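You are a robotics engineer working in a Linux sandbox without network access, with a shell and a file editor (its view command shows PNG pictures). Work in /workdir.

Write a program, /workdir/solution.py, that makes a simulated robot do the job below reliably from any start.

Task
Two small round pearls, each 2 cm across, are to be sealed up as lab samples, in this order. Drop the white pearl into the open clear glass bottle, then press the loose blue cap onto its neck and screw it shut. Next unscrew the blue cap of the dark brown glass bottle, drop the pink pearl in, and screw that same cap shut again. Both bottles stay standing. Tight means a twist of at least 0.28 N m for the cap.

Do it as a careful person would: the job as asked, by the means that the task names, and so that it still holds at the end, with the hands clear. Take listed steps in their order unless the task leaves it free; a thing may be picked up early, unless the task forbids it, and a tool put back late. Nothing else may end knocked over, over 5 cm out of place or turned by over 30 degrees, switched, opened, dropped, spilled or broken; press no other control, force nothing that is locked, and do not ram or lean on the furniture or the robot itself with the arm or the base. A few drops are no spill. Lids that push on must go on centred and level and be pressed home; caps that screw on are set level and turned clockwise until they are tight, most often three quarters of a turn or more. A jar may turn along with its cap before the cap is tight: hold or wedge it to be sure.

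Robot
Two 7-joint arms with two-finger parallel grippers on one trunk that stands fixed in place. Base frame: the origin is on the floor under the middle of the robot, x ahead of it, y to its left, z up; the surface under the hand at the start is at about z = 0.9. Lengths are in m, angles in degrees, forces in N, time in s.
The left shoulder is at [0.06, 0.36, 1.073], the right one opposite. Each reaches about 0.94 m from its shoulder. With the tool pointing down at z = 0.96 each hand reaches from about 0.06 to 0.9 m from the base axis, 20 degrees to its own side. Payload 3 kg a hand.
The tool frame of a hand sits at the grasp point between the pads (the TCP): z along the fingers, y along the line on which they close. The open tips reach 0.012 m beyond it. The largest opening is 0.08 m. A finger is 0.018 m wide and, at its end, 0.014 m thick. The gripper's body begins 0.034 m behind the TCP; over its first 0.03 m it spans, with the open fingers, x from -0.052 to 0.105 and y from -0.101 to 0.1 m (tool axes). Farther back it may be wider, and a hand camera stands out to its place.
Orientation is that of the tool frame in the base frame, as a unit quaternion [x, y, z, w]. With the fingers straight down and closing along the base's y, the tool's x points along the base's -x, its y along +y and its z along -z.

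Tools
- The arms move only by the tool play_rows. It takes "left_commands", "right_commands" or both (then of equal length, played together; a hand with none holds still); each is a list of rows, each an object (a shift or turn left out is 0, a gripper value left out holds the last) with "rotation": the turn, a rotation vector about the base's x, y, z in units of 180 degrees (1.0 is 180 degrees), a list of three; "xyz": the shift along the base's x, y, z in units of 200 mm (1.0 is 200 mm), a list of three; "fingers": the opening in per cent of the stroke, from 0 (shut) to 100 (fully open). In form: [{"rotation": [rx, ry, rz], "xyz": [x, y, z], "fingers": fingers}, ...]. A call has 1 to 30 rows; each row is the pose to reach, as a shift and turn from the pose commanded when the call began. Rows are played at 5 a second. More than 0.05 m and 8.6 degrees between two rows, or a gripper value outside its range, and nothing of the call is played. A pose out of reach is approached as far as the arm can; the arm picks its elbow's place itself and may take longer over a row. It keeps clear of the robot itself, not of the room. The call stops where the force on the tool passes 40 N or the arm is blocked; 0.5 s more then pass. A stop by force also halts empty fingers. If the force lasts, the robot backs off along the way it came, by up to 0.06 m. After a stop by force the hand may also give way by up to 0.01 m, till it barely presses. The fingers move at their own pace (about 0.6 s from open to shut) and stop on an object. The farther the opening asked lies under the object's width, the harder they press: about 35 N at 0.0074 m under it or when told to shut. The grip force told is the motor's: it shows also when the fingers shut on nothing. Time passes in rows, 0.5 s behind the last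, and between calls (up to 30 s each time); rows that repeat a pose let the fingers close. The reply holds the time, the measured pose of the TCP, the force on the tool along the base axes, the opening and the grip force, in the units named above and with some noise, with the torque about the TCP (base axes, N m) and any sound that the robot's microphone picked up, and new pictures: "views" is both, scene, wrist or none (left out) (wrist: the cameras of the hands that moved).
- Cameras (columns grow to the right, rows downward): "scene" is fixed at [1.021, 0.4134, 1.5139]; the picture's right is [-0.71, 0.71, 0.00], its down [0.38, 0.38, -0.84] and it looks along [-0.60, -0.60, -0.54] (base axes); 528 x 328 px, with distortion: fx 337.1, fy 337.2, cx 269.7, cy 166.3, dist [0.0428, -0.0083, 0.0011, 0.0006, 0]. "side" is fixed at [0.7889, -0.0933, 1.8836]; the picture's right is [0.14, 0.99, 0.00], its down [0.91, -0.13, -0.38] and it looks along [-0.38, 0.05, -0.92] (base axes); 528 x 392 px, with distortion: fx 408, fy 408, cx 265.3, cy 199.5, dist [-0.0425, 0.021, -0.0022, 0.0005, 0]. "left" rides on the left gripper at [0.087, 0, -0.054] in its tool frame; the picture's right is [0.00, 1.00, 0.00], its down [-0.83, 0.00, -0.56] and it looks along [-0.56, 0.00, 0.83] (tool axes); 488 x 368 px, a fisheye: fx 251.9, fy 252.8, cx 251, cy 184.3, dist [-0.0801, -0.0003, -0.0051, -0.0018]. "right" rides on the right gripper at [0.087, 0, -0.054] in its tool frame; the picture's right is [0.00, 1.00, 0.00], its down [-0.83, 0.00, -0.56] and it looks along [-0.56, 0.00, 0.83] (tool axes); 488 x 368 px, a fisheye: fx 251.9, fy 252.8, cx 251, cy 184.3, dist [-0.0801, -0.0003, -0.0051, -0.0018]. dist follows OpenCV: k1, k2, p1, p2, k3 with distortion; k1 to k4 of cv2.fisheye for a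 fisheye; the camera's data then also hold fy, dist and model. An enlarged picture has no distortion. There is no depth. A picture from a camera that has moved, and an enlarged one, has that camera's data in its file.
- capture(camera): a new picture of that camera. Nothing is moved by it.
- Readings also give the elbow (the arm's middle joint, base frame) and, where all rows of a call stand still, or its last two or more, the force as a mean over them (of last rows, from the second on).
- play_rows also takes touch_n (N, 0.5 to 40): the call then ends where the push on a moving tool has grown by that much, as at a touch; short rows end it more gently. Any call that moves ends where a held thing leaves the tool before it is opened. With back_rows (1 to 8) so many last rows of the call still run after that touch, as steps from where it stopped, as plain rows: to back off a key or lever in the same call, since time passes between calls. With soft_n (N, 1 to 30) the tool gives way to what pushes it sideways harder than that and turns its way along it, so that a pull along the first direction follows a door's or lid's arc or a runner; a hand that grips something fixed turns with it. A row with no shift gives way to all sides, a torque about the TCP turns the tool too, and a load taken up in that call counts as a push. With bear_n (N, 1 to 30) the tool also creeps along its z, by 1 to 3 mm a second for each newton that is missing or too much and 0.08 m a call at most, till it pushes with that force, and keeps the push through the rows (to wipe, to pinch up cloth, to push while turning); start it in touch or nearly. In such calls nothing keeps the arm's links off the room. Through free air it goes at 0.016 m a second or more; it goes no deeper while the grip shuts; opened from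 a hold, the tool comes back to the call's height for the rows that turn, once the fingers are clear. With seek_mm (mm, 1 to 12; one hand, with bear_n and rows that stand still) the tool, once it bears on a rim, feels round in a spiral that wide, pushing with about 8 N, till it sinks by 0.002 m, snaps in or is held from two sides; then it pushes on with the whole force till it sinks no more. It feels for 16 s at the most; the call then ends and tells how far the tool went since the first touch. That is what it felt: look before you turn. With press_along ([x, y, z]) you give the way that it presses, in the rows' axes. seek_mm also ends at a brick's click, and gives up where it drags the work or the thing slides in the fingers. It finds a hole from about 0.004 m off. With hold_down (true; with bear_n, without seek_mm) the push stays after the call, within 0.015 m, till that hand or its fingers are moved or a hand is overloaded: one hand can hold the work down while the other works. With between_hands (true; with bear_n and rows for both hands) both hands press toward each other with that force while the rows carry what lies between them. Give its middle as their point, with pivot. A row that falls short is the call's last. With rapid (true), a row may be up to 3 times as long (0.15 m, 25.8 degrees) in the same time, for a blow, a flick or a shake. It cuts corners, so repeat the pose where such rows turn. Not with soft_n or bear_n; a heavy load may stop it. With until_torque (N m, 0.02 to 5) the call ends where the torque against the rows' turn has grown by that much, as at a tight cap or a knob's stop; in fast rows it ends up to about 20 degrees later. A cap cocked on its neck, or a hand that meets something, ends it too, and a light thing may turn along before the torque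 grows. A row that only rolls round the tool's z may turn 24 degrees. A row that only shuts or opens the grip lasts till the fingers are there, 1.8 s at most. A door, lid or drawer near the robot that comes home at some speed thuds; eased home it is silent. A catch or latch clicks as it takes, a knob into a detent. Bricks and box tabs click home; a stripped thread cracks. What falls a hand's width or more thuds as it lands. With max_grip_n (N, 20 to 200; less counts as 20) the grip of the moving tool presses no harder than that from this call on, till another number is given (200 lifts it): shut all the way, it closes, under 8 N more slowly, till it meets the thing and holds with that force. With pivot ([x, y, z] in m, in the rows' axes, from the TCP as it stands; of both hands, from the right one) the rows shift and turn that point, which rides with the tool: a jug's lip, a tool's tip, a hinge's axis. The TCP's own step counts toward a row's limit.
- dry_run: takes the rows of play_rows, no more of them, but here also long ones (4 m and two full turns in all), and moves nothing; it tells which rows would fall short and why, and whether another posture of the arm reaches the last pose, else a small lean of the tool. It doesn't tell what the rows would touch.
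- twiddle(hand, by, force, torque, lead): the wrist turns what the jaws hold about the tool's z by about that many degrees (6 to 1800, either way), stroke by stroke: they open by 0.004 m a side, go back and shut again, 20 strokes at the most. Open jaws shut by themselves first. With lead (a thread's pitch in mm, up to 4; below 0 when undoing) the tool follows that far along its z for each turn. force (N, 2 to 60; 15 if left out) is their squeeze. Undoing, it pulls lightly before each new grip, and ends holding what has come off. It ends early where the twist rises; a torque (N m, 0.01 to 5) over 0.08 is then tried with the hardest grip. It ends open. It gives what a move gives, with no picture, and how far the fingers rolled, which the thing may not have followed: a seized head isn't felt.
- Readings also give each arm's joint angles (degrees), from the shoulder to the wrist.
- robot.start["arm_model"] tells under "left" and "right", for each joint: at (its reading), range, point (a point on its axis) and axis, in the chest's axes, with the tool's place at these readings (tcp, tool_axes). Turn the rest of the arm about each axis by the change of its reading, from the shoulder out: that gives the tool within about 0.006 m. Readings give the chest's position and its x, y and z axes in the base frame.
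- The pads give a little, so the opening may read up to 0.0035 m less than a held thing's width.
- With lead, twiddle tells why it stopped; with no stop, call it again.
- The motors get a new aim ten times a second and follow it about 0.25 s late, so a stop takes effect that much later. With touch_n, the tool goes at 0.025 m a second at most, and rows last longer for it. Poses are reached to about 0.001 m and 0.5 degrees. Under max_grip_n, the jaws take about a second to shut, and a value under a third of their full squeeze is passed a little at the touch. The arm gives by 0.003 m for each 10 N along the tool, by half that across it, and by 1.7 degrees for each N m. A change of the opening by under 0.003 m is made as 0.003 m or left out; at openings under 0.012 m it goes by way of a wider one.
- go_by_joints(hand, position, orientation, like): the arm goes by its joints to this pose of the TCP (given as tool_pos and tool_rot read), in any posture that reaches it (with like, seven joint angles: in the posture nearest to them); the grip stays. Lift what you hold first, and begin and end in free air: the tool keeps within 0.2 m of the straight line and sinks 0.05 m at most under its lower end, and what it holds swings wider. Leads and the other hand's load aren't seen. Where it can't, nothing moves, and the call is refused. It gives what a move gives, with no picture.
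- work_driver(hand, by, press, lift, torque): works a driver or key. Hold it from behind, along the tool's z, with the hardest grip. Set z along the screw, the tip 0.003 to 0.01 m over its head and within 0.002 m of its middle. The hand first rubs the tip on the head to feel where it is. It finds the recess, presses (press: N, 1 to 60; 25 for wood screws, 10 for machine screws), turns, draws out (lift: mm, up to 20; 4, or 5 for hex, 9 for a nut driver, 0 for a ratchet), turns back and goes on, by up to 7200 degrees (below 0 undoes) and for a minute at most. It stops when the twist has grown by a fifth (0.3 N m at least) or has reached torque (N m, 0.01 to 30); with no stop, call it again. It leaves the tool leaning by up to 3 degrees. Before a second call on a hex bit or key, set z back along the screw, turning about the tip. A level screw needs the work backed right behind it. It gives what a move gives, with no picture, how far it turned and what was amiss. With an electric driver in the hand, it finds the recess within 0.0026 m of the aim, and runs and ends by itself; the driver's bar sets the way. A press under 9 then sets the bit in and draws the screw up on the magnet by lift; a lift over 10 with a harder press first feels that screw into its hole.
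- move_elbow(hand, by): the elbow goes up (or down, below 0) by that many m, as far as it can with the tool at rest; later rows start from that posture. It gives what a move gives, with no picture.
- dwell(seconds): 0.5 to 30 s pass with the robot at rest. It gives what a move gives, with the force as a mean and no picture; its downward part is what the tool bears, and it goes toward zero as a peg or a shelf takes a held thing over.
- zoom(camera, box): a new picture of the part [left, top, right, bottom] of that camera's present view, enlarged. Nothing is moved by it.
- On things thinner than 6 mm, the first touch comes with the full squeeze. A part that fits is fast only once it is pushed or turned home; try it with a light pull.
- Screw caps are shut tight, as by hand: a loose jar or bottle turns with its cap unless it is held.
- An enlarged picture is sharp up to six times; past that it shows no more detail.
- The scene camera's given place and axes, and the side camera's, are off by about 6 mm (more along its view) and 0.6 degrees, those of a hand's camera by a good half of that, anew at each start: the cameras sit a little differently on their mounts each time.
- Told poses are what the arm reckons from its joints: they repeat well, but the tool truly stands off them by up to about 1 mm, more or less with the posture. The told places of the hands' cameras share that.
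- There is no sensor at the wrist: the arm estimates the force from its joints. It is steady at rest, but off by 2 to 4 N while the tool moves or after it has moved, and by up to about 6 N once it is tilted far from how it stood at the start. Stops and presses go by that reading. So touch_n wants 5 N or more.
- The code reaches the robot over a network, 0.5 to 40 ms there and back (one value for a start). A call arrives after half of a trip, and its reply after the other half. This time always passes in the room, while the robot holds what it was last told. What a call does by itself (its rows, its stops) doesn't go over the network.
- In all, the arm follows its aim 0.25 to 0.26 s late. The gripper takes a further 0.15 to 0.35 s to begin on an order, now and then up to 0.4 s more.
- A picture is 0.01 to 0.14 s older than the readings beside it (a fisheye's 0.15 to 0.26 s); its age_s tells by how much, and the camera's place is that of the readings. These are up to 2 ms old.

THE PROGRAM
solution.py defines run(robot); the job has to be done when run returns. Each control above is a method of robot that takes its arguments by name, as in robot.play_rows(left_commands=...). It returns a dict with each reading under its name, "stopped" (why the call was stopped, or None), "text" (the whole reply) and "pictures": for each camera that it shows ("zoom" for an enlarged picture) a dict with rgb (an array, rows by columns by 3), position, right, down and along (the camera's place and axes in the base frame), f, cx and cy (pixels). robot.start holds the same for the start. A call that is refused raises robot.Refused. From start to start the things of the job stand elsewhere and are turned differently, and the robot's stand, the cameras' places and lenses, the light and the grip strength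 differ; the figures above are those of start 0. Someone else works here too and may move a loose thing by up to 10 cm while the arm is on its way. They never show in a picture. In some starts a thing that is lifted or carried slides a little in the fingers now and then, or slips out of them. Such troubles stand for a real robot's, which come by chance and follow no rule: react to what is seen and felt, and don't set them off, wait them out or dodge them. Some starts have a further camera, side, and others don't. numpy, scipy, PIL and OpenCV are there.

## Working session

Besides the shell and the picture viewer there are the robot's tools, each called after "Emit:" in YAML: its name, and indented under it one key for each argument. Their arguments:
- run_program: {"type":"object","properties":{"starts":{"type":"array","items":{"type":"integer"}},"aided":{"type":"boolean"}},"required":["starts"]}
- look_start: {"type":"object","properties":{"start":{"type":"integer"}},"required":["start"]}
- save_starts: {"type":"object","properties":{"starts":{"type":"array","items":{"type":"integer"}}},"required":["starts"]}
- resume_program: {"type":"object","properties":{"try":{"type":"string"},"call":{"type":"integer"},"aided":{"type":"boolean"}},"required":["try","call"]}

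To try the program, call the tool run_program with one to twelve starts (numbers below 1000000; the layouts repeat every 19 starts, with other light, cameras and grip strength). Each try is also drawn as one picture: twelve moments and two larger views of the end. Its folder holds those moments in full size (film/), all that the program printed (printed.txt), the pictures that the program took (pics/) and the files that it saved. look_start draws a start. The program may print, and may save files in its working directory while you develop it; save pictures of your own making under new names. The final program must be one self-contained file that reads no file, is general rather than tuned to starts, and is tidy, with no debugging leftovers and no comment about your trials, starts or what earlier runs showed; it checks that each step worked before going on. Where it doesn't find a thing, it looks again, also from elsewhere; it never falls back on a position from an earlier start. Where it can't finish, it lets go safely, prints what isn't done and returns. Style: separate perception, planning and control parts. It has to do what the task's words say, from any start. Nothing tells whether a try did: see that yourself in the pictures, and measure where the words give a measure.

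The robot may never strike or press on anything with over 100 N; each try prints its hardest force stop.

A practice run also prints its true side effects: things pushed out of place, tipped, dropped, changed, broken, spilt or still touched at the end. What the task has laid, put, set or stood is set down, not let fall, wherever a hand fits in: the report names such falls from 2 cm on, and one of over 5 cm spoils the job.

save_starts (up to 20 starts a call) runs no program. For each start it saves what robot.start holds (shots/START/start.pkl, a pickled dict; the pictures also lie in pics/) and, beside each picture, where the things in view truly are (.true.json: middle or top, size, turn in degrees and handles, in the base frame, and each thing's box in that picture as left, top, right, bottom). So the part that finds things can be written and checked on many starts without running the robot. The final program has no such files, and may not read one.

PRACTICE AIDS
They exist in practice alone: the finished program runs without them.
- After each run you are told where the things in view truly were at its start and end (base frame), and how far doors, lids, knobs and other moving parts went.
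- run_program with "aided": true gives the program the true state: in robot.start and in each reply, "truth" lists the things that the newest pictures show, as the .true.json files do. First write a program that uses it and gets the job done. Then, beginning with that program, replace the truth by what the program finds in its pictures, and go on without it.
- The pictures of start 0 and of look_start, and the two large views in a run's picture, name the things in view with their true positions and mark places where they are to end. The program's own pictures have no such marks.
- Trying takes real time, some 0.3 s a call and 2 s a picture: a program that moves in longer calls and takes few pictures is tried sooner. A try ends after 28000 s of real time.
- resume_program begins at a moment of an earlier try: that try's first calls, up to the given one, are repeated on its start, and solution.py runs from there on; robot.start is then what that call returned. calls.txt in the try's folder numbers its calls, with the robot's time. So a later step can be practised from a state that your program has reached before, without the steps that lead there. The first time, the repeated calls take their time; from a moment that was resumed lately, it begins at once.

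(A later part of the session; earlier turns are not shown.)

```bash
cd /workdir && grep -n "PRINT" runs/027_start43/log.txt | head -3; awk -F'[][ ]' '$2>=225 && $2<=285' runs/027_start43/log.txt | cut -c1-220
```

```text
273:[281 302s] PRINT Trying to unscrew the brown bottle's cap: the brown bottle is not where it was seen.
295:[304 315s] PRINT Trying to unscrew the brown bottle's cap: the brown bottle is not where it was seen.
317:[327 328s] PRINT Trying to unscrew the brown bottle's cap: the brown bottle is not where it was seen.
[225 245s] pl r [0.5972, -0.0248, 1.0362] yaw -139.7 F [0.2, 1.1, -0.8] Tz -0.03 0.03 w 0.0599 g 0.0      
[226 247s] pl r [0.5972, -0.025, 1.0361] yaw -140.0 F [0.6, 0.7, 0.2] Tz 0.01 -0.08 w 0.0467 g 30.2 in [0 0 6] t0 y-18   {'max_grip_n': 30}   
[226 247s] << regrip idle 0.03 [('cap', [0.597, -0.025, 1.03], -18.0, 0), ('lab', [0.597, -0.025, 0.968], 38.0, 0)]
[227 251s] pl r [0.5971, -0.025, 1.0353] yaw 150.1 F [0.3, -1.2, 0.9] Tz -0.03 -0.06 w 0.0467 g 30.3 in [0 0 5] t0 y-88   {'until_torque': 0.35}   
[227 251s] >> regrip right
[228 253s] pl r [0.5971, -0.025, 1.0353] yaw 150.1 F [-0.2, -1.0, 0.9] Tz 0.02 -0.08 w 0.0597 g 0.2      
[229 255s] pl r [0.5968, -0.0249, 1.0362] yaw -139.7 F [0.0, 1.4, 0.9] Tz -0.01 0.05 w 0.0597 g 0.1      
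[230 256s] pl r [0.597, -0.0253, 1.0362] yaw -139.7 F [-0.4, 1.1, 1.1] Tz -0.01 0.03 w 0.0459 g 29.8 in [0 0 6] t0 y-88   {'max_grip_n': 30}   
[230 256s] << regrip idle 0.03 [('cap', [0.597, -0.025, 1.03], -88.0, 0), ('lab', [0.597, -0.025, 0.968], 38.0, 0)]
[231 261s] pl r [0.5969, -0.025, 1.0354] yaw 150.7 F [-0.5, 0.5, -0.6] Tz -0.02 0.15 w 0.0459 g 30.2 in [0 0 6] t0 y-158   {'until_torque': 0.35}  STOP stopped in row 18 (right hand): the torque grew by the amount asked;
[231 261s] >> regrip right
[232 262s] pl r [0.597, -0.025, 1.0354] yaw 150.7 F [-0.5, 0.3, -0.7] Tz 0.0 0.13 w 0.0599 g 0.1      
[233 264s] pl r [0.5969, -0.0248, 1.0355] yaw -139.3 F [-1.1, 1.3, 1.5] Tz 0.01 0.01 w 0.0599 g 0.1      
[234 266s] pl r [0.5975, -0.025, 1.0364] yaw -139.9 F [-1.5, 0.5, 1.6] Tz 0.02 -0.06 w 0.0467 g 30.2 in [0 0 7] t0 y-158   {'max_grip_n': 30}   
[234 266s] << regrip idle 0.00 [('cap', [0.597, -0.025, 1.029], -158.0, 0), ('lab', [0.597, -0.025, 0.968], 38.0, 0)]
[235 267s] pl r [0.5973, -0.025, 1.0364] yaw -140.6 F [-1.5, 0.2, 1.1] Tz -0.33 0.33 w 0.0467 g 30.2 in [0 0 7] t0 y-158      
[236 267s] pl r [0.5973, -0.0251, 1.0363] yaw -142.3 F [-1.6, 0.5, 1.3] Tz -0.35 0.24 w 0.0467 g 30.1 in [0 0 7] t0 y-160      
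[237 268s] pl r [0.5973, -0.0252, 1.0363] yaw -143.7 F [-1.1, -0.2, 1.1] Tz -0.34 0.38 w 0.0467 g 30.1 in [0 0 7] t0 y-161      
[238 269s] pl r [0.5972, -0.0252, 1.0363] yaw -145.0 F [-1.1, -0.1, 1.9] Tz -0.4 0.29 w 0.0467 g 29.7 in [0 0 7] t0 y-163      
[239 270s] pl r [0.5972, -0.0252, 1.0363] yaw -146.4 F [-0.9, -0.4, 2.1] Tz -0.43 0.26 w 0.0467 g 30.9 in [0 0 7] t0 y-164      
[240 270s] pl r [0.5972, -0.0252, 1.0362] yaw -147.8 F [-1.5, -0.6, 1.5] Tz -0.47 0.28 w 0.0467 g 30.1 in [0 0 7] t0 y-165      
[241 271s] pl r [0.5972, -0.0252, 1.0362] yaw -149.5 F [-1.7, -0.6, 1.9] Tz -0.54 0.4 w 0.0467 g 30.2 in [0 0 7] t0 y-167      
[242 272s] pl r [0.5971, -0.0252, 1.0362] yaw -150.6 F [-1.7, -0.7, 1.5] Tz -0.5 0.39 w 0.0467 g 29.6 in [0 0 7] t0 y-168      
[243 272s] pl r [0.5971, -0.0252, 1.0362] yaw -152.3 F [-1.7, -0.9, 1.5] Tz -0.51 0.34 w 0.0467 g 30.1 in [0 0 7] t0 y-170      
[244 273s] pl r [0.5971, -0.0252, 1.0362] yaw -153.9 F [-0.8, -1.1, 1.7] Tz -0.54 0.41 w 0.0467 g 30.7 in [0 0 7] t0 y-171      
[245 274s] pl r [0.5971, -0.0252, 1.0362] yaw -155.5 F [-0.6, -0.5, 1.7] Tz -0.5 0.42 w 0.0467 g 30.2 in [0 0 7] t0 y-173      
[246 274s] pl r [0.5971, -0.0253, 1.0362] yaw -156.2 F [-1.0, -0.9, 1.6] Tz -0.8 0.76 w 0.0467 g 30.2 in [0 0 7] t0 y-174      
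[246 274s] << tighten True [('cap', [0.597, -0.025, 1.029], -174.0, 0), ('lab', [0.597, -0.025, 0.968], 36.0, 0)]
[247 276s] pl r [0.597, -0.0253, 1.0362] yaw -157.9 F [-0.4, 0.5, 1.5] Tz 0.11 -0.17 w 0.0597 g 0.0      
[248 277s] pl r [0.5977, -0.0245, 1.0663] yaw -157.9 F [-1.1, 0.8, 2.4] Tz 0.1 -0.23 w 0.0597 g 0.0      
[249 278s] pl r [0.5985, -0.026, 1.1157] yaw -157.9 F [0.1, 2.4, 2.1] Tz 0.09 -0.1 w 0.0597 g 0.0      
[251 279s] see capped exp [ 0.5971 -0.025 ] range 0.17 [ 0.5974 -0.0248] dz -1.1 sh 0.97  true [0.597, -0.025, 1.029] tilt 0 ERR [0.4 0.2]
[251 279s] >> let_go
[252 280s] pl r [0.5985, -0.0259, 1.1153] yaw -157.9 F [0.0, 2.4, 2.1] Tz 0.09 -0.11 w 0.0799 g 0.1      
[253 285s] go r [0.4797, -0.3963, 1.323] yaw -0.1 F [-2.3, 0.1, 2.6] Tz 0.13 -0.13 w 0.0799 g 0.1 q [-6, -21, 1, 104, 0, 98, -5]     
[254 286s] pl l [0.5944, -0.0257, 0.9582] yaw -175.6 F [0.5, -4.7, -2.7] Tz 0.11 -0.13 w 0.0799 g 0.1      
[255 287s] pl l [0.5586, -0.0293, 0.9571] yaw -175.6 F [0.8, -4.9, -1.6] Tz 0.19 -0.16 w 0.0799 g 0.0      
[256 288s] pl l [0.5598, -0.0281, 1.0668] yaw -175.5 F [0.0, -3.3, -3.9] Tz 0.03 -0.2 w 0.0799 g 0.1      
[257 290s] pl l [0.5615, -0.0322, 1.1459] yaw -175.6 F [0.4, -4.0, -3.4] Tz -0.14 -0.21 w 0.0799 g 0.0      
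[258 292s] go l [0.5968, 0.3002, 1.2481] yaw -79.3 F [0.8, -3.4, -0.3] Tz -0.11 -0.16 w 0.0799 g 0.1 q [12, -9, 11, 114, -56, 79, -27]     
[259 294s] go l [0.4801, 0.3963, 1.3234] yaw 0.1 F [1.1, -0.1, -1.3] Tz -0.09 -0.07 w 0.0799 g 0.0 q [-5, -21, 0, 103, 0, 98, -5]     
[259 294s] >> uncap brown bottle
[259 294s] >> survey brown bottle
[264 296s] see capped exp [ 0.5971 -0.025 ] range 0.55 [ 0.5989 -0.0283] dz -4.5 sh 1.00   
[265 296s] see capped exp [0.743  0.0428] range 0.61 [0.7432 0.0427] dz -2.5 sh 1.00   
[266 296s] see pink exp [0.7625 0.4606] range 0.60 [0.7627 0.4603] dz -3.8 sh 1.00  true [0.763, 0.46, 0.906] tilt 0 ERR [-0.3  0.3]
[266 296s] >> hold brown bottle
[266 296s] >> approach right brown bottle
[267 299s] go r [0.6479, -0.1393, 1.2136] yaw -33.3 F [-2.9, 1.5, 5.0] Tz -0.19 -0.21 w 0.0799 g 0.0 q [-6, 11, 17, 90, 35, 81, 32]     
[268 301s] go r [0.7453, 0.0237, 1.1456] yaw -85.0 F [-3.1, 1.1, 3.0] Tz -0.01 -0.41 w 0.0799 g 0.1 q [-8, 43, 36, 76, 70, 66, 69]     
[270 302s] see capped exp [0.7432 0.0427] range 0.22 NONE  true [0.746, 0.041, 1.029] tilt 0 
[270 302s] >> search brown bottle
[273 302s] see capped exp [0.7432 0.0427] range 0.61 [0.7432 0.0427] dz -3.0 sh 1.00  true [0.746, 0.041, 1.029] tilt 0 ERR [-2.8  1.7]
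[274 302s] see capped exp [0.7432 0.0427] range 0.22 NONE  true [0.746, 0.041, 1.029] tilt 0 
[274 302s] >> search brown bottle
[277 302s] see capped exp [0.7432 0.0427] range 0.61 [0.7431 0.0427] dz -3.0 sh 1.00  true [0.746, 0.041, 1.029] tilt 0 ERR [-2.9  1.7]
[278 302s] see capped exp [0.7431 0.0427] range 0.22 NONE  true [0.746, 0.041, 1.029] tilt 0 
[278 302s] >> search brown bottle
[281 302s] see capped exp [0.7431 0.0427] range 0.61 [0.7431 0.0427] dz -3.1 sh 1.00  true [0.746, 0.041, 1.029] tilt 0 ERR [-2.9  1.7]
[281 302s] PRINT Trying to unscrew the brown bottle's cap: the brown bottle is not where it was seen.
[281 302s] >> let_go
[282 306s] go r [0.6469, -0.1391, 1.2144] yaw -32.7 F [-0.3, 0.6, 3.6] Tz -0.09 -0.3 w 0.0799 g 0.1 q [-6, 11, 18, 90, 35, 82, 32]     
[283 308s] go r [0.4805, -0.396, 1.3227] yaw -0.0 F [-1.8, 0.8, 0.9] Tz 0.02 -0.09 w 0.0799 g 0.0 q [-6, -21, 1, 103, 0, 98, -5]     
[283 308s] >> uncap brown bottle
[283 308s] >> survey brown bottle
```

```bash
cd /workdir && grep -n "PRINT\|>> take_off\|>> put_down\|>> pick\|inhand" runs/027_start50/log.txt | cut -c1-200
```

```text
52:[58 55s] >> pick right white pearl
102:[105 126s] >> pick right cap
120:[122 151s] inhand True [-0.8 -0.   4.3] tilt 0.4 true [ 0.2 -0.2  3.8] tilt 0
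224:[209 288s] >> take_off left brown bottle
281:[247 363s] PRINT Trying to unscrew the brown bottle's cap: the cap slipped out of the left hand.
329:[293 411s] >> take_off right brown bottle
359:[314 447s] PRINT Trying to unscrew the brown bottle's cap: the right hand was stopped: stopped in row 12 (right hand): the held thing left the tool; the commanded pose is now the measured one.
401:[354 499s] >> take_off right brown bottle
460:[395 577s] >> put_down right
461:[396 577s] inhand True [ 0.5 -0.2  0.1] tilt -0.7 true [1.3 0.7 0.6] tilt 0
464:[398 583s] PRINT Trying to unscrew the brown bottle's cap: the cap slipped out of the right hand.
496:[429 601s] >> pick left pink pearl
561:[507 689s] PRINT Trying to screw the brown bottle shut again: the cap is nowhere to be seen.
601:[560 734s] PRINT Trying to screw the brown bottle shut again: the cap is nowhere to be seen.
641:[613 781s] PRINT Trying to screw the brown bottle shut again: the cap is nowhere to be seen.
681:[666 829s] PRINT Trying to screw the brown bottle shut again: the cap is nowhere to be seen.
719:[717 876s] PRINT Trying to screw the brown bottle shut again: the cap is nowhere to be seen.
758:[769 923s] PRINT Trying to screw the brown bottle shut again: the cap is nowhere to be seen.
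760:[769 923s] PRINT Not done: screw the brown bottle shut again; put back the bottles that had to be moved.
```

```bash
cd /workdir && sed -n 224,470p runs/027_start50/log.txt | grep -v "regrip\b.*right$\|>> regrip" | cut -c1-200
```

```text
[209 288s] >> take_off left brown bottle
[210 289s] pl l [0.6096, 0.1437, 1.0363] yaw -65.0 F [0.4, 0.9, -0.3] Tz -0.01 -0.04 w 0.0596 g 0.1      
[211 291s] pl l [0.6096, 0.1437, 1.0364] yaw -65.3 F [-0.4, 1.0, -0.3] Tz -0.01 0.0 w 0.0465 g 20.1 in [0 0 7] t0 y8   {'max_grip_n': 20}   
[211 291s] << regrip idle 0.01 [('cap', [0.61, 0.144, 1.029], 8.0, 0), ('lab', [0.61, 0.144, 0.968], 8.0, 0)]
[212 292s] pl l [0.6095, 0.1444, 1.0387] yaw -65.3 F [0.2, 0.2, -3.0] Tz -0.02 0.03 w 0.0465 g 19.7 in [-1  0  8] t0 y8   {'touch_n': 9}  STOP stopped in row 5 (left hand): the force on the tool chang
[213 293s] pl l [0.6098, 0.1438, 1.0373] yaw -65.5 F [-1.1, 1.6, 1.2] Tz 0.0 0.03 w 0.0465 g 20.0 in [-1  0  8] t0 y8      
[214 294s] pl l [0.6098, 0.1437, 1.0364] yaw -65.5 F [-0.4, 0.4, -0.4] Tz 0.01 0.05 w 0.0605 g 0.0      
[215 296s] pl l [0.6099, 0.1434, 1.0355] yaw -99.8 F [-0.6, 1.7, -0.4] Tz -0.11 0.03 w 0.0605 g 0.1      
[216 298s] pl l [0.6098, 0.1436, 1.0355] yaw -99.7 F [0.4, 0.6, 0.7] Tz -0.08 -0.03 w 0.0465 g 38.6 in [0 0 6] t0 y8   {'max_grip_n': 200}   
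[216 298s] << regrip idle -0.07 [('cap', [0.61, 0.144, 1.03], 8.0, 0), ('lab', [0.61, 0.144, 0.97], 8.0, 0)]
[217 300s] pl l [0.6094, 0.1438, 1.0363] yaw -29.8 F [1.2, -0.5, -1.7] Tz 0.03 0.13 w 0.0465 g 39.2 in [0 0 5] t0 y78      
[218 302s] pl l [0.6096, 0.1438, 1.0364] yaw -29.9 F [-0.1, -0.7, -1.7] Tz 0.03 0.11 w 0.0596 g 0.0      
[219 304s] pl l [0.609, 0.1439, 1.0358] yaw -100.2 F [1.3, -1.0, -1.4] Tz 0.0 0.13 w 0.0596 g 0.1      
[220 306s] pl l [0.6094, 0.144, 1.0358] yaw -100.2 F [1.6, -1.2, -1.2] Tz 0.01 0.15 w 0.0462 g 39.3 in [ 1 -1  5] t0 y77   {'max_grip_n': 200}   
[220 306s] << regrip idle -0.07 [('cap', [0.609, 0.145, 1.031], 77.0, 0), ('lab', [0.61, 0.144, 0.97], 8.0, 0)]
[221 309s] pl l [0.6095, 0.1444, 1.0366] yaw -30.0 F [-0.3, -0.7, -1.0] Tz -0.03 0.11 w 0.0462 g 39.3 in [0 1 5] t0 y148      
[222 310s] pl l [0.6095, 0.1445, 1.0365] yaw -30.1 F [-0.1, -0.5, -1.1] Tz -0.05 0.11 w 0.0603 g 0.0      
[223 313s] pl l [0.6095, 0.1429, 1.0362] yaw -100.1 F [-0.4, 1.1, -0.8] Tz -0.14 0.12 w 0.0603 g 0.1      
[224 315s] pl l [0.6095, 0.1433, 1.036] yaw -100.1 F [-0.4, 1.4, -0.7] Tz -0.11 0.11 w 0.0469 g 19.4 in [2 0 4] t0 y148   {'max_grip_n': 20}   
[224 315s] << regrip idle -0.13 [('cap', [0.61, 0.145, 1.032], 148.0, 0), ('lab', [0.61, 0.144, 0.97], 8.0, 0)]
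[225 318s] pl l [0.6093, 0.1439, 1.0367] yaw -29.8 F [2.3, -0.1, -1.6] Tz -0.09 0.04 w 0.0469 g 19.5 in [1 1 4] t0 y-142      
[226 319s] pl l [0.6097, 0.143, 1.0367] yaw -29.8 F [0.9, -0.1, -1.5] Tz -0.15 0.04 w 0.0598 g 0.1      
[227 321s] pl l [0.6097, 0.1439, 1.0367] yaw -100.2 F [0.3, -0.1, 0.7] Tz 0.03 0.03 w 0.0598 g 0.0      
[228 323s] pl l [0.6099, 0.1438, 1.0367] yaw -100.3 F [0.0, 0.3, 1.1] Tz 0.02 0.08 w 0.0469 g 19.8 in [0 0 4] t0 y-143   {'max_grip_n': 20}   
[228 323s] << regrip idle 0.00 [('cap', [0.61, 0.144, 1.033], -143.0, 0), ('lab', [0.61, 0.144, 0.97], 8.0, 0)]
[229 326s] pl l [0.6098, 0.1443, 1.0372] yaw -30.1 F [0.9, -0.1, 0.9] Tz -0.08 0.06 w 0.0469 g 19.5 in [0 1 3] t0 y-72      
[230 327s] pl l [0.6099, 0.1443, 1.0371] yaw -30.1 F [1.3, 0.3, 0.7] Tz -0.07 0.09 w 0.0598 g 0.0      
[231 329s] pl l [0.6092, 0.1438, 1.0359] yaw -100.1 F [0.8, 0.4, -0.7] Tz -0.03 0.06 w 0.0598 g 0.0      
[232 331s] pl l [0.6094, 0.1439, 1.036] yaw -100.0 F [1.6, 0.1, -0.6] Tz -0.04 0.08 w 0.0469 g 19.2 in [ 1 -1  3] t0 y-73   {'max_grip_n': 20}   
[232 331s] << regrip idle -0.04 [('cap', [0.609, 0.145, 1.033], -73.0, 0), ('lab', [0.61, 0.144, 0.97], 9.0, 0)]
[233 334s] pl l [0.6094, 0.1435, 1.0365] yaw -30.0 F [2.7, -0.2, -0.5] Tz -0.12 -0.02 w 0.0469 g 19.3 in [1 0 3] t0 y-3      
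[234 336s] pl l [0.6094, 0.1436, 1.0364] yaw -30.0 F [-0.4, 0.1, -0.5] Tz 0.01 -0.1 w 0.0598 g 0.0      
[235 338s] pl l [0.6094, 0.1439, 1.0361] yaw -100.0 F [0.9, -0.9, 0.3] Tz -0.01 -0.12 w 0.0598 g 0.1      
[236 340s] pl l [0.6095, 0.1439, 1.0361] yaw -100.2 F [0.7, -0.9, 0.4] Tz -0.02 -0.12 w 0.0467 g 19.4 in [1 0 2] t0 y-3   {'max_grip_n': 20}   
[236 340s] << regrip idle 0.06 [('cap', [0.61, 0.145, 1.034], -3.0, 0), ('lab', [0.61, 0.144, 0.97], 9.0, 0)]
[237 343s] pl l [0.6097, 0.1442, 1.0371] yaw -30.0 F [0.6, -0.3, 0.7] Tz -0.14 -0.02 w 0.0467 g 19.1 in [1 0 2] t0 y67      
[238 344s] pl l [0.6097, 0.1441, 1.037] yaw -30.0 F [-1.2, -0.2, 0.6] Tz -0.17 0.02 w 0.0598 g 0.0      
[239 346s] pl l [0.6094, 0.144, 1.0359] yaw -100.0 F [0.5, 0.3, -1.0] Tz -0.1 0.01 w 0.0598 g 0.0      
[240 348s] pl l [0.6096, 0.1441, 1.0358] yaw -100.1 F [0.3, -0.1, -1.1] Tz -0.1 -0.01 w 0.0458 g 19.9 in [1 0 1] t0 y67   {'max_grip_n': 20}   
[240 348s] << regrip idle -0.06 [('cap', [0.61, 0.145, 1.035], 67.0, 0), ('lab', [0.61, 0.144, 0.97], 9.0, 0)]
[241 351s] pl l [0.6095, 0.1443, 1.0361] yaw -30.1 F [0.6, 0.5, 0.0] Tz -0.07 0.01 w 0.0458 g 18.9 in [1 0 1] t0 y137      
[242 352s] pl l [0.6095, 0.1443, 1.036] yaw -30.1 F [0.4, 0.5, 0.3] Tz -0.06 0.01 w 0.0598 g 0.1      
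[243 355s] pl l [0.6093, 0.144, 1.0362] yaw -100.0 F [0.6, -0.7, -0.8] Tz -0.21 -0.04 w 0.0598 g 0.0      
[244 357s] pl l [0.6094, 0.144, 1.0361] yaw -100.0 F [0.6, -0.6, -0.7] Tz -0.23 -0.05 w 0.0469 g 19.2 in [1 0 1] t0 y137   {'max_grip_n': 20}   
[244 357s] << regrip idle -0.08 [('cap', [0.61, 0.145, 1.035], 137.0, 0), ('lab', [0.61, 0.144, 0.97], 9.0, 0)]
[245 360s] pl l [0.6096, 0.1436, 1.0373] yaw -30.0 F [1.2, -1.5, -0.3] Tz -0.07 -0.03 w 0.0469 g 18.8 in [1 0 0] t0 y-153      
[246 362s] pl l [0.6097, 0.1441, 1.0593] yaw -29.9 F [2.0, -0.1, -0.7] Tz -0.16 0.03 w 0.0453 g 13.2 in [ 0  0 24] t0 y-154   {'touch_n': 9}   
[247 363s] pl l [0.609, 0.1433, 1.0652] yaw -29.9 F [0.5, 0.0, -1.3] Tz -0.08 0.09 w 0.0306 g 0.6     STOP stopped in row 1 (left hand): the held thing left the tool; the commanded pose is now the mea
[247 363s] PRINT Trying to unscrew the brown bottle's cap: the cap slipped out of the left hand.
[247 363s] >> let_go
[248 364s] pl l [0.6094, 0.1432, 1.0651] yaw -29.9 F [0.6, 0.9, -1.2] Tz -0.11 0.11 w 0.0426 g 0.0      
[249 365s] pl l [0.6094, 0.144, 1.0662] yaw -29.9 F [0.6, 0.5, -1.8] Tz -0.12 0.13 w 0.0426 g 0.0      
[250 366s] pl l [0.6094, 0.1456, 1.116] yaw -29.9 F [2.4, -0.1, -0.3] Tz -0.1 0.13 w 0.0426 g 0.1      
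[251 367s] pl l [0.6093, 0.1455, 1.1164] yaw -29.9 F [1.2, -1.5, -1.2] Tz -0.13 0.11 w 0.0796 g 0.0      
[252 369s] go l [0.4797, 0.3966, 1.3236] yaw -0.0 F [1.5, -0.6, -0.2] Tz 0.01 0.09 w 0.0796 g 0.0 q [-5, -21, 0, 104, 0, 97, -5]     
[253 370s] pl r [0.6105, 0.1418, 0.9603] yaw -65.0 F [0.7, -5.1, 5.9] Tz 0.04 0.04 w 0.08 g 0.0      
[254 371s] pl r [0.6258, 0.1086, 0.9572] yaw -65.0 F [1.2, -4.4, 5.5] Tz 0.02 0.06 w 0.08 g 0.1      
[255 373s] pl r [0.6258, 0.1086, 1.0665] yaw -65.2 F [1.2, -5.3, 5.5] Tz -0.01 -0.01 w 0.08 g 0.0      
[256 374s] pl r [0.6275, 0.1108, 1.1464] yaw -65.0 F [1.9, -3.7, 4.8] Tz -0.03 0.13 w 0.08 g 0.2      
[257 376s] go r [0.6016, -0.1118, 1.2098] yaw -27.8 F [2.5, -1.7, 2.7] Tz -0.08 0.14 w 0.08 g 0.1 q [-3, 9, 17, 92, 35, 88, 31]     
[258 378s] go r [0.4802, -0.3951, 1.3233] yaw -0.1 F [2.3, -2.1, -0.9] Tz -0.08 0.03 w 0.08 g 0.1 q [-6, -21, 1, 103, 0, 98, -5]     
[258 378s] >> uncap brown bottle
[258 378s] >> survey brown bottle
[263 380s] see capped exp [ 0.5457 -0.2264] range 0.41 [ 0.5457 -0.2265] dz -0.9 sh 0.96  true [0.546, -0.226, 1.029] tilt 0 ERR [-0.3 -0.5]
[264 380s] see mouth exp [0.6096 0.1439] range 0.48 NONE  true [0.61, 0.144, 0.968] tilt 0 
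[265 380s] see mouth exp [0.6096 0.1439] range 0.67 NONE  true [0.61, 0.144, 0.968] tilt 0 
[266 380s] see capped exp [0.61  0.142] range 0.48 [0.6135 0.1421] dz 4.3 sh 1.00  true [0.61, 0.144, 1.033] tilt 0 ERR [ 3.5 -1.9]
[267 380s] see cap exp [ 0.598 -0.168] range 0.55 NONE  true [0.546, -0.226, 1.029] tilt 0 
[268 380s] see cap exp [ 0.598 -0.424] range 0.96 NONE   
[269 380s] see cap exp [0.692 0.05 ] range 0.65 NONE   
[270 380s] see cap exp [0.688 0.338] range 0.92 NONE   
[271 380s] see cap exp [0.672 0.3  ] range 0.88 NONE   
[272 380s] see pink exp [0.8523 0.4032] range 0.66 [0.8521 0.4033] dz -1.3 sh 1.00  true [0.852, 0.401, 0.906] tilt 0 ERR [0.1 2.3]
[272 380s] >> hold brown bottle
[272 380s] >> approach left brown bottle
[273 386s] go l [0.5406, 0.1884, 1.2454] yaw 50.2 F [-1.1, 2.0, -0.6] Tz -0.21 -0.05 w 0.0796 g 0.1 q [-4, -16, 6, 122, 59, 77, 20]     
[274 388s] go l [0.5909, 0.1744, 1.1455] yaw 124.9 F [0.4, 0.6, -0.2] Tz -0.54 -0.07 w 0.0796 g 0.1 q [-2, -12, 10, 140, 118, 56, 45]     
[276 390s] see capped exp [0.6135 0.1421] range 0.23 [0.6092 0.1446] dz 5.1 sh 0.90  true [0.61, 0.144, 1.033] tilt 0 ERR [-0.8  0.6]
[277 391s] pl l [0.5869, 0.1765, 1.066] yaw 125.3 F [-0.9, 1.1, -1.4] Tz -0.43 0.0 w 0.0796 g 0.2      
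[279 392s] see capped exp [0.6092 0.1446] range 0.16 [0.6095 0.1445] dz 4.4 sh 0.90  true [0.61, 0.144, 1.033] tilt 0 ERR [-0.5  0.5]
[279 392s] << approach cost 6.5 az 125 tilt 86
[280 397s] pl l [0.5868, 0.1763, 0.9576] yaw 124.8 F [-0.8, 1.1, 0.4] Tz -0.4 -0.01 w 0.0796 g 0.1   {'touch_n': 10}   
[280 397s] >> has_moved brown bottle
[280 397s] >> search brown bottle
[282 397s] see capped exp [0.6095 0.1445] range 0.68 [0.6145 0.1512] dz 2.3 sh 1.00  true [0.61, 0.144, 1.033] tilt 0 ERR [4.5 7.2]
[283 399s] pl l [0.6076, 0.1479, 0.9584] yaw 125.2 F [-0.8, 2.0, 0.6] Tz -0.43 -0.01 w 0.0796 g 0.0   {'touch_n': 10}   
[284 400s] pl l [0.6073, 0.1475, 0.9586] yaw 125.2 F [-0.4, 2.5, 0.4] Tz -0.48 -0.03 w 0.0692 g 39.4   {'max_grip_n': 200}   
[284 400s] >> approach right brown bottle
[285 403s] pl r [0.4802, -0.3964, 1.3235] yaw -0.1 F [1.3, 0.2, 0.0] Tz -0.5 -0.04 w 0.06 g 0.0      
[286 404s] go r [0.6336, -0.1662, 1.2632] yaw 62.5 F [0.7, -0.7, 0.9] Tz -0.46 -0.03 w 0.06 g 0.0 q [18, 10, 1, 77, 0, 93, -44]     
[287 406s] go r [0.6096, 0.1448, 1.1152] yaw 125.4 F [0.4, -0.7, 0.1] Tz -0.36 0.06 w 0.06 g 0.1 q [44, 42, -2, 50, 1, 88, -83]     
[289 407s] see capped exp [0.6095 0.1445] range 0.16 [0.6093 0.1443] dz 4.7 sh 0.94  true [0.61, 0.145, 1.033] tilt 0 ERR [-0.7 -0.7]
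[290 408s] pl r [0.6092, 0.1441, 1.0656] yaw 125.1 F [0.2, 0.0, 0.0] Tz -0.42 -0.01 w 0.06 g 0.1      
[292 409s] see capped exp [0.6093 0.1443] range 0.12 [0.6091 0.1444] dz 4.4 sh 0.99  true [0.61, 0.145, 1.033] tilt 0 ERR [-0.9 -0.6]
[292 409s] << approach cost 3.6 az 125 tilt -0
[293 411s] pl r [0.6091, 0.1447, 1.0365] yaw 125.1 F [-0.6, -0.3, 2.3] Tz -0.4 0.0 w 0.06 g 0.1   {'touch_n': 10}   
[293 411s] >> take_off right brown bottle
[294 411s] pl r [0.6091, 0.1447, 1.0357] yaw 125.5 F [0.0, 0.1, 0.3] Tz -0.39 -0.05 w 0.06 g 0.1      
[295 413s] pl r [0.6094, 0.1446, 1.0358] yaw 125.5 F [-0.1, 0.3, -0.1] Tz -0.4 -0.07 w 0.046 g 20.0 in [1 0 3] t0 y-156   {'max_grip_n': 20}   
[295 413s] << regrip idle 0.17 [('cap', [0.61, 0.144, 1.033], -156.0, 0), ('lab', [0.61, 0.144, 0.968], 9.0, 0)]
[296 415s] pl r [0.6091, 0.1443, 1.0373] yaw 125.5 F [-0.3, -0.8, -3.1] Tz -0.46 -0.07 w 0.046 g 19.7 in [ 1 -1  2] t0 y-156   {'touch_n': 9}  STOP stopped in row 5 (right hand): the force on the tool
[297 416s] pl r [0.6094, 0.1444, 1.0366] yaw 125.5 F [-0.6, -1.2, -0.9] Tz -0.48 -0.06 w 0.046 g 19.2 in [1 0 3] t0 y-156      
[298 417s] pl r [0.6095, 0.1443, 1.0365] yaw 125.5 F [-0.3, -0.9, -1.5] Tz -0.43 -0.07 w 0.06 g 0.0      
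[299 418s] pl r [0.6085, 0.1444, 1.0349] yaw 89.8 F [0.0, -0.4, -0.4] Tz -0.44 -0.08 w 0.06 g 0.0      
[300 419s] pl r [0.6086, 0.1444, 1.0369] yaw 90.5 F [-0.2, -1.6, -0.6] Tz -0.45 -0.1 w 0.06 g 0.1      
[301 420s] pl r [0.6088, 0.1445, 1.0369] yaw 90.5 F [0.0, -1.4, -0.5] Tz -0.44 -0.1 w 0.0467 g 39.4 in [1 0 2] t1 y-157   {'max_grip_n': 200}   
[301 420s] << regrip idle 0.17 [('cap', [0.609, 0.144, 1.035], -157.0, 1), ('lab', [0.61, 0.144, 0.969], 9.0, 1)]
[302 423s] pl r [0.6102, 0.1433, 1.0385] yaw 158.1 F [4.7, 0.0, 2.0] Tz 0.9 -1.5 w 0.0467 g 39.1 in [-3  1  4] t5 y-134      
[303 426s] pl r [0.6108, 0.1427, 1.0385] yaw 156.7 F [0.3, -1.0, -0.5] Tz -0.46 -0.04 w 0.0596 g 0.1      
[304 428s] pl r [0.6072, 0.1465, 1.0346] yaw 90.1 F [-0.3, 0.1, 1.7] Tz -0.45 -0.03 w 0.0596 g 0.1      
[305 428s] pl r [0.6095, 0.1437, 1.0369] yaw 90.3 F [-0.2, 0.9, 0.0] Tz -0.43 -0.1 w 0.0596 g 0.1      
[306 429s] pl r [0.6088, 0.1445, 1.0356] yaw 90.3 F [-0.6, 0.5, 0.0] Tz -0.43 -0.06 w 0.0596 g 0.0      
[307 431s] pl r [0.6087, 0.1446, 1.0355] yaw 90.3 F [-0.2, 1.0, 0.5] Tz -0.39 -0.1 w 0.046 g 38.9 in [0 0 0] t4 y-136   {'max_grip_n': 200}   
[307 431s] << regrip idle 0.18 [('cap', [0.609, 0.145, 1.035], -136.0, 4), ('lab', [0.612, 0.141, 0.97], 24.0, 4)]
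[308 434s] pl r [0.6031, 0.1469, 1.0375] yaw 160.0 F [-15.2, -3.4, 3.9] Tz 0.1 -0.45 w 0.0382 g 37.6 in [21  1  2] t5 y-135      
[309 437s] pl r [0.5996, 0.1466, 1.0368] yaw 159.1 F [0.7, 0.0, 0.2] Tz -0.52 -0.1 w 0.06 g 0.0      
[310 439s] pl r [0.6181, 0.1429, 1.0356] yaw 91.3 F [-0.2, -1.0, -0.2] Tz -0.51 -0.02 w 0.06 g 0.2      
[311 440s] pl r [0.61, 0.1437, 1.0351] yaw 90.4 F [0.9, -1.2, 0.1] Tz -0.54 0.0 w 0.06 g 0.1      
[312 440s] pl r [0.6083, 0.1444, 1.0365] yaw 89.9 F [2.1, -1.2, -0.3] Tz -0.5 -0.02 w 0.0603 g 0.3      
[313 443s] pl r [0.6106, 0.1443, 1.0365] yaw 89.9 F [7.3, 0.9, 0.0] Tz -0.55 0.05 w 0.0453 g 19.7 in [8 0 3] t2 y-137   {'max_grip_n': 20}   
[313 443s] << regrip idle 0.24 [('cap', [0.611, 0.136, 1.034], -137.0, 2), ('lab', [0.611, 0.138, 0.969], 23.0, 2)]
[314 447s] pl r [0.6021, 0.1487, 1.0401] yaw 159.9 F [0.9, 0.6, 0.8] Tz -0.43 0.06 w 0.0 g 30.4     STOP stopped in row 12 (right hand): the held thing left the tool; the commanded pose is now the mea
[314 447s] PRINT Trying to unscrew the brown bottle's cap: the right hand was stopped: stopped in row 12 (right hand): the held thing left the tool; the commanded pose is now the measured one.
[314 447s] >> let_go
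[315 449s] pl r [0.6027, 0.1481, 1.0402] yaw 159.9 F [0.9, -0.1, -0.6] Tz -0.52 0.04 w 0.04 g 0.1      
[316 450s] pl r [0.6097, 0.1435, 1.0651] yaw 159.9 F [-1.4, 0.3, 0.0] Tz -0.45 0.07 w 0.04 g 0.1      
[317 451s] pl r [0.6097, 0.1456, 1.1163] yaw 159.9 F [1.3, 0.0, -0.2] Tz -0.47 -0.04 w 0.04 g 0.0      
[318 452s] pl r [0.6097, 0.1457, 1.1163] yaw 159.9 F [1.2, -0.1, -0.3] Tz -0.49 -0.03 w 0.08 g 0.1      
[319 455s] go r [0.6311, -0.157, 1.2626] yaw 80.7 F [-0.4, -1.3, 0.0] Tz -0.54 0.04 w 0.08 g 0.1 q [20, 10, 1, 77, -2, 92, -61]     
[320 457s] go r [0.48, -0.3953, 1.3225] yaw -0.2 F [-0.2, 1.1, -1.1] Tz -0.46 -0.01 w 0.08 g 0.1 q [-3, -21, -1, 104, 0, 97, -4]     
[321 458s] pl l [0.6115, 0.1454, 0.9631] yaw 125.6 F [0.3, 1.1, -1.0] Tz -0.48 -0.02 w 0.08 g 0.0      
[322 459s] pl l [0.5872, 0.1762, 0.9576] yaw 125.7 F [0.5, 0.8, 0.0] Tz -0.48 0.01 w 0.08 g 0.0      
[323 461s] pl l [0.5869, 0.1773, 1.0665] yaw 125.5 F [0.7, 1.8, -0.2] Tz -0.68 0.02 w 0.08 g 0.0      
[324 462s] pl l [0.5913, 0.1741, 1.146] yaw 125.5 F [-0.5, 1.2, -0.6] Tz -0.5 -0.08 w 0.08 g 0.1      
[325 464s] go l [0.5417, 0.1872, 1.2475] yaw 50.5 F [-0.6, 1.2, -0.2] Tz -0.24 -0.03 w 0.08 g 0.1 q [-3, -17, 4, 122, 59, 76, 20]     
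[326 466s] go l [0.4797, 0.3965, 1.3235] yaw -0.0 F [-0.1, -0.2, 0.1] Tz -0.08 -0.06 w 0.08 g 0.0 q [-6, -21, 1, 103, 0, 98, -5]     
[326 466s] >> uncap brown bottle
[326 466s] >> survey brown bottle
[331 468s] see capped exp [ 0.5457 -0.2265] range 0.41 [ 0.5458 -0.2265] dz -0.8 sh 0.97  true [0.546, -0.226, 1.029] tilt 0 ERR [-0.2 -0.5]
[332 468s] see capped exp [0.6091 0.1444] range 0.48 [0.6143 0.1418] dz 4.2 sh 1.00  true [0.61, 0.144, 1.033] tilt 0 ERR [ 4.3 -2.2]
[333 468s] see pink exp [0.8521 0.4033] range 0.66 [0.8525 0.4031] dz -1.4 sh 1.00  true [0.852, 0.401, 0.906] tilt 0 ERR [0.5 2.1]
[333 468s] >> hold brown bottle
[333 468s] >> approach left brown bottle
[334 473s] go l [0.5766, 0.3779, 1.272] yaw -73.9 F [1.1, -1.3, 0.7] Tz -0.14 -0.08 w 0.08 g 0.1 q [-3, -18, 16, 122, -60, 72, -22]     
[335 475s] go l [0.5756, 0.1348, 1.1452] yaw -169.9 F [0.1, -0.3, 0.2] Tz -0.38 -0.03 w 0.08 g 0.0 q [1, -14, 30, 140, -118, 47, -39]     
[337 476s] see capped exp [0.6143 0.1418] range 0.23 [0.6099 0.1438] dz 4.7 sh 0.89  true [0.61, 0.144, 1.033] tilt 0 ERR [-0.1 -0.2]
[338 477s] pl l [0.5714, 0.1368, 1.0665] yaw -170.3 F [1.1, -2.7, 1.3] Tz -0.23 0.0 w 0.08 g 0.1      
[340 478s] see capped exp [0.6099 0.1438] range 0.16 [0.6098 0.1441] dz 4.0 sh 0.93  true [0.61, 0.144, 1.033] tilt 0 ERR [-0.2  0.1]
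[340 478s] << approach cost 6.8 az -170 tilt 86
[341 483s] pl l [0.572, 0.1375, 0.9585] yaw -170.3 F [-0.1, -1.1, 1.3] Tz -0.34 -0.03 w 0.08 g 0.1   {'touch_n': 10}   
[341 483s] >> has_moved brown bottle
[341 483s] >> search brown bottle
[343 483s] see capped exp [0.6098 0.1441] range 0.68 [0.6149 0.15  ] dz 2.4 sh 1.00  true [0.61, 0.144, 1.033] tilt 0 ERR [4.9 6. ]
[344 485s] pl l [0.6056, 0.1438, 0.9578] yaw -169.8 F [-0.4, -0.2, 1.4] Tz -0.49 0.01 w 0.08 g 0.1   {'touch_n': 10}   
[345 487s] pl l [0.6055, 0.1433, 0.9579] yaw -169.9 F [-0.4, -0.7, 1.2] Tz -0.48 0.02 w 0.0685 g 39.1   {'max_grip_n': 200}   
[345 487s] >> approach right brown bottle
[346 490s] pl r [0.4803, -0.3963, 1.3227] yaw -0.0 F [0.1, 0.6, -0.3] Tz -0.48 0.04 w 0.06 g 0.1      
[347 492s] go r [0.6317, -0.1606, 1.2622] yaw 95.3 F [0.4, -0.2, 0.6] Tz -0.47 -0.03 w 0.06 g 0.1 q [18, 10, 1, 77, -1, 93, -76]     
[348 494s] go r [0.6101, 0.1442, 1.1159] yaw -169.8 F [-0.2, -0.9, 0.5] Tz -0.44 -0.09 w 0.06 g 0.0 q [39, 42, 6, 51, -4, 88, -146]     
[350 495s] see capped exp [0.6098 0.1441] range 0.16 [0.6096 0.1443] dz 4.2 sh 0.94  true [0.61, 0.144, 1.033] tilt 0 ERR [-0.4  0.3]
[351 496s] pl r [0.6093, 0.144, 1.0659] yaw -170.0 F [2.1, -0.7, 1.4] Tz -0.42 -0.01 w 0.06 g 0.0      
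[353 497s] see capped exp [0.6096 0.1443] range 0.12 [0.6097 0.1444] dz 3.9 sh 0.94  true [0.61, 0.144, 1.033] tilt 0 ERR [-0.3  0.4]
[353 497s] << approach cost 3.5 az -170 tilt -0
[354 499s] pl r [0.6096, 0.1448, 1.0363] yaw -169.9 F [-1.1, -1.1, -0.2] Tz -0.46 0.08 w 0.06 g 0.0   {'touch_n': 10}   
[354 499s] >> take_off right brown bottle
[355 500s] pl r [0.6097, 0.1447, 1.036] yaw -169.9 F [-0.9, -1.1, -0.2] Tz -0.44 0.09 w 0.06 g 0.1      
[356 502s] pl r [0.6098, 0.1445, 1.0359] yaw -169.9 F [-1.2, -0.3, -1.2] Tz -0.4 0.07 w 0.0462 g 18.2 in [1 1 3] t0 y170   {'max_grip_n': 20}   
[356 502s] << regrip idle 0.27 [('cap', [0.611, 0.144, 1.033], 170.0, 0), ('lab', [0.61, 0.144, 0.968], 18.0, 0)]
[357 503s] pl r [0.61, 0.1445, 1.0377] yaw -169.9 F [0.8, -1.7, -3.7] Tz -0.38 0.04 w 0.0462 g 18.4 in [1 1 3] t0 y170   {'touch_n': 9}  STOP stopped in row 5 (right hand): the force on the tool chang
[358 505s] pl r [0.6095, 0.1442, 1.0365] yaw -169.9 F [1.4, -1.4, 2.8] Tz -0.39 0.07 w 0.0462 g 18.1 in [0 0 3] t0 y170      
[359 507s] pl r [0.6096, 0.1443, 1.0363] yaw -169.9 F [1.6, -1.3, -0.6] Tz -0.38 0.07 w 0.0603 g 0.0      
[360 508s] pl r [0.6096, 0.1443, 1.0355] yaw 155.0 F [-0.4, 0.9, -1.3] Tz -0.36 -0.04 w 0.0603 g 0.0      
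[361 510s] pl r [0.6097, 0.1448, 1.0366] yaw 155.0 F [-0.1, 1.6, -1.4] Tz -0.36 -0.1 w 0.0453 g 38.9 in [2 0 2] t0 y170   {'max_grip_n': 200}   
[361 510s] << regrip idle 0.16 [('cap', [0.611, 0.144, 1.035], 170.0, 0), ('lab', [0.611, 0.144, 0.97], 18.0, 0)]
[362 513s] pl r [0.6102, 0.1438, 1.0374] yaw -134.6 F [-0.6, 0.8, -0.6] Tz -0.47 -0.04 w 0.0453 g 38.6 in [1 0 2] t0 y-120      
[363 514s] pl r [0.6093, 0.1439, 1.037] yaw -134.6 F [0.1, 0.1, -0.6] Tz -0.47 -0.05 w 0.0605 g 0.1      
[364 516s] pl r [0.6099, 0.1447, 1.0358] yaw 154.7 F [0.2, -0.5, 0.6] Tz -0.46 0.03 w 0.0605 g 0.1      
[365 518s] pl r [0.6101, 0.1447, 1.0359] yaw 154.8 F [0.2, -0.5, 0.5] Tz -0.45 0.05 w 0.0467 g 38.9 in [ 1 -1  1] t0 y-120   {'max_grip_n': 200}   
[365 518s] << regrip idle 0.24 [('cap', [0.611, 0.145, 1.035], -120.0, 0), ('lab', [0.611, 0.144, 0.97], 18.0, 0)]
[366 521s] pl r [0.6105, 0.1446, 1.0369] yaw -135.3 F [0.2, -1.8, -2.7] Tz -0.6 -0.05 w 0.0467 g 38.7 in [1 0 1] t0 y-51      
[367 522s] pl r [0.6105, 0.1446, 1.0369] yaw -135.3 F [0.4, -1.3, -2.7] Tz -0.61 -0.03 w 0.0598 g 0.0      
[368 524s] pl r [0.6096, 0.1447, 1.0357] yaw 155.2 F [-0.7, 1.3, 0.6] Tz -0.43 0.02 w 0.0598 g 0.1      
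[369 526s] pl r [0.6098, 0.1448, 1.0358] yaw 155.2 F [-1.3, 1.5, 0.5] Tz -0.4 0.0 w 0.0467 g 19.3 in [1 0 1] t0 y-50   {'max_grip_n': 20}   
[369 526s] << regrip idle 0.23 [('cap', [0.611, 0.144, 1.035], -50.0, 0), ('lab', [0.611, 0.144, 0.97], 18.0, 0)]
[370 529s] pl r [0.6099, 0.1444, 1.0358] yaw -134.8 F [0.3, -2.0, -0.1] Tz -0.35 -0.08 w 0.0467 g 19.5 in [1 0 1] t0 y20      
[371 530s] pl r [0.61, 0.1444, 1.0357] yaw -134.9 F [0.3, -1.2, -0.1] Tz -0.36 -0.06 w 0.0598 g 0.2      
[372 532s] pl r [0.6092, 0.1445, 1.0364] yaw 155.0 F [-0.2, -0.1, 0.7] Tz -0.4 0.07 w 0.0598 g 0.0      
[373 535s] pl r [0.6092, 0.1446, 1.0364] yaw 155.0 F [0.0, -0.2, 0.8] Tz -0.38 0.08 w 0.0453 g 19.6 in [2 0 1] t0 y20   {'max_grip_n': 20}   
[373 535s] << regrip idle 0.24 [('cap', [0.611, 0.144, 1.035], 20.0, 0), ('lab', [0.611, 0.144, 0.97], 18.0, 0)]
[374 538s] pl r [0.6094, 0.1443, 1.0372] yaw -134.8 F [0.4, -1.7, 0.6] Tz -0.38 -0.01 w 0.0453 g 19.2 in [1 0 1] t0 y90      
[375 539s] pl r [0.6092, 0.1447, 1.0374] yaw -134.8 F [-0.5, -0.9, 0.6] Tz -0.43 -0.01 w 0.0605 g 0.1      
[376 541s] pl r [0.6099, 0.1447, 1.0351] yaw 154.9 F [0.5, 0.3, -0.9] Tz -0.36 -0.06 w 0.0605 g 0.0      
[377 543s] pl r [0.6096, 0.1447, 1.0363] yaw 154.9 F [-0.6, 0.0, -1.5] Tz -0.36 -0.12 w 0.0467 g 19.8 in [2 0 1] t0 y90   {'max_grip_n': 20}   
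[377 543s] << regrip idle 0.15 [('cap', [0.611, 0.144, 1.035], 90.0, 0), ('lab', [0.611, 0.144, 0.97], 18.0, 0)]
[378 546s] pl r [0.6096, 0.1444, 1.0365] yaw -135.1 F [0.3, -0.6, -0.9] Tz -0.25 0.0 w 0.0467 g 19.3 in [1 0 2] t0 y160      
[379 548s] pl r [0.6097, 0.1444, 1.0364] yaw -135.1 F [0.2, -0.7, -0.9] Tz -0.26 0.01 w 0.0598 g 0.2      
[380 550s] pl r [0.6096, 0.1443, 1.0365] yaw 155.0 F [0.3, -0.5, 0.9] Tz -0.34 -0.05 w 0.0598 g 0.1      
[381 552s] pl r [0.6098, 0.1444, 1.0365] yaw 155.0 F [0.4, -0.6, 0.5] Tz -0.29 -0.07 w 0.0467 g 19.0 in [1 0 1] t0 y161   {'max_grip_n': 20}   
[381 552s] << regrip idle 0.15 [('cap', [0.611, 0.144, 1.035], 161.0, 0), ('lab', [0.611, 0.144, 0.97], 18.0, 0)]
[382 555s] pl r [0.6097, 0.1443, 1.0367] yaw -134.7 F [0.5, -1.0, 0.3] Tz -0.21 -0.02 w 0.0467 g 19.4 in [0 0 1] t0 y-129      
[383 556s] pl r [0.6097, 0.1443, 1.0368] yaw -134.8 F [0.5, -0.6, 0.2] Tz -0.2 -0.02 w 0.0598 g 0.0      
[384 558s] pl r [0.6098, 0.1449, 1.0358] yaw 154.9 F [-0.4, -0.4, 0.3] Tz -0.21 0.06 w 0.0598 g 0.0      
[385 560s] pl r [0.6095, 0.1445, 1.0359] yaw 155.0 F [-0.8, -0.7, 0.5] Tz -0.19 0.04 w 0.0455 g 19.2 in [1 0 1] t0 y-129   {'max_grip_n': 20}   
[385 560s] << regrip idle 0.14 [('cap', [0.61, 0.144, 1.035], -129.0, 0), ('lab', [0.611, 0.144, 0.97], 18.0, 0)]
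[386 563s] pl r [0.6096, 0.1442, 1.0365] yaw -134.8 F [-0.3, 0.4, 0.5] Tz -0.28 0.0 w 0.0455 g 19.1 in [1 0 0] t0 y-59      
[387 564s] pl r [0.6098, 0.1441, 1.0369] yaw -134.8 F [-0.9, 1.6, 0.0] Tz -0.24 0.0 w 0.0596 g 0.1      
[388 566s] pl r [0.609, 0.1443, 1.0355] yaw 154.6 F [-0.9, 0.1, 0.9] Tz -0.13 0.1 w 0.0596 g 0.0      
[389 568s] pl r [0.6091, 0.1447, 1.0359] yaw 155.0 F [0.0, -0.3, 2.0] Tz -0.12 0.04 w 0.0469 g 19.7 in [2 0 1] t0 y-59   {'max_grip_n': 20}   
[389 568s] << regrip idle 0.12 [('cap', [0.611, 0.144, 1.035], -59.0, 0), ('lab', [0.611, 0.144, 0.97], 18.0, 0)]
[390 572s] pl r [0.6098, 0.1439, 1.0363] yaw -135.0 F [-1.7, -1.0, 1.1] Tz -0.15 -0.02 w 0.0469 g 19.6 in [2 0 0] t0 y11      
[391 574s] pl r [0.6098, 0.1444, 1.0585] yaw -135.0 F [0.6, -0.6, 0.1] Tz -0.19 -0.12 w 0.0469 g 19.4 in [1 0 1] t0 y11   {'touch_n': 9}   
[392 575s] pl r [0.609, 0.1444, 1.0654] yaw -135.0 F [0.7, 0.1, -0.8] Tz -0.2 -0.03 w 0.0469 g 19.9 in [1 0 0] t0 y11      
[393 576s] pl r [0.6094, 0.1439, 1.117] yaw -135.0 F [0.0, -0.6, -0.4] Tz -0.25 0.06 w 0.0469 g 19.6 in [2 0 1] t0 y11      
[395 577s] see mouth exp [0.6097 0.1444] range 0.16 [0.609  0.1427] dz 2.1 sh 0.87  true [0.611, 0.144, 0.97] tilt 0 ERR [-2.  -1.3]
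[395 577s] >> put_down right
[396 577s] inhand True [ 0.5 -0.2  0.1] tilt -0.7 true [1.3 0.7 0.6] tilt 0
[397 581s] go r [0.6293, -0.0196, 1.116] yaw 120.2 F [0.3, -0.1, 0.2] Tz -0.24 -0.1 w 0.0469 g 19.8 in [2 0 0] t0 y-94 q [29, 19, 2, 86, 0, 75, -89]     
[398 583s] pl r [0.63, -0.02, 0.987] yaw 119.6 F [0.4, 0.5, -0.3] Tz -0.23 0.01 w 0.0271 g 0.0    thud, thud, thud STOP stopped in row 5 (right hand): the held thing left the tool; the commanded pose 
[398 583s] PRINT Trying to unscrew the brown bottle's cap: the cap slipped out of the right hand.
[398 583s] >> let_go
[399 584s] pl r [0.63, -0.0201, 0.9875] yaw 119.6 F [1.5, -0.3, -0.1] Tz -0.23 0.04 w 0.0398 g 0.1      
[400 586s] pl r [0.6292, -0.0197, 1.1154] yaw 119.6 F [0.4, -0.8, -2.0] Tz -0.36 -0.09 w 0.0398 g 0.1      
[401 588s] pl r [0.6292, -0.0197, 1.1153] yaw 119.6 F [0.3, -0.7, -1.8] Tz -0.36 -0.06 w 0.0798 g 0.1      
[402 590s] go r [0.4799, -0.3958, 1.3233] yaw -0.1 F [1.7, 1.0, -0.1] Tz -0.19 -0.07 w 0.0798 g 0.1 q [-5, -21, 0, 103, 0, 98, -5]     
[403 591s] pl l [0.6063, 0.1431, 0.9598] yaw -169.8 F [0.5, -2.1, 0.0] Tz -0.23 -0.05 w 0.0796 g 0.1      
```

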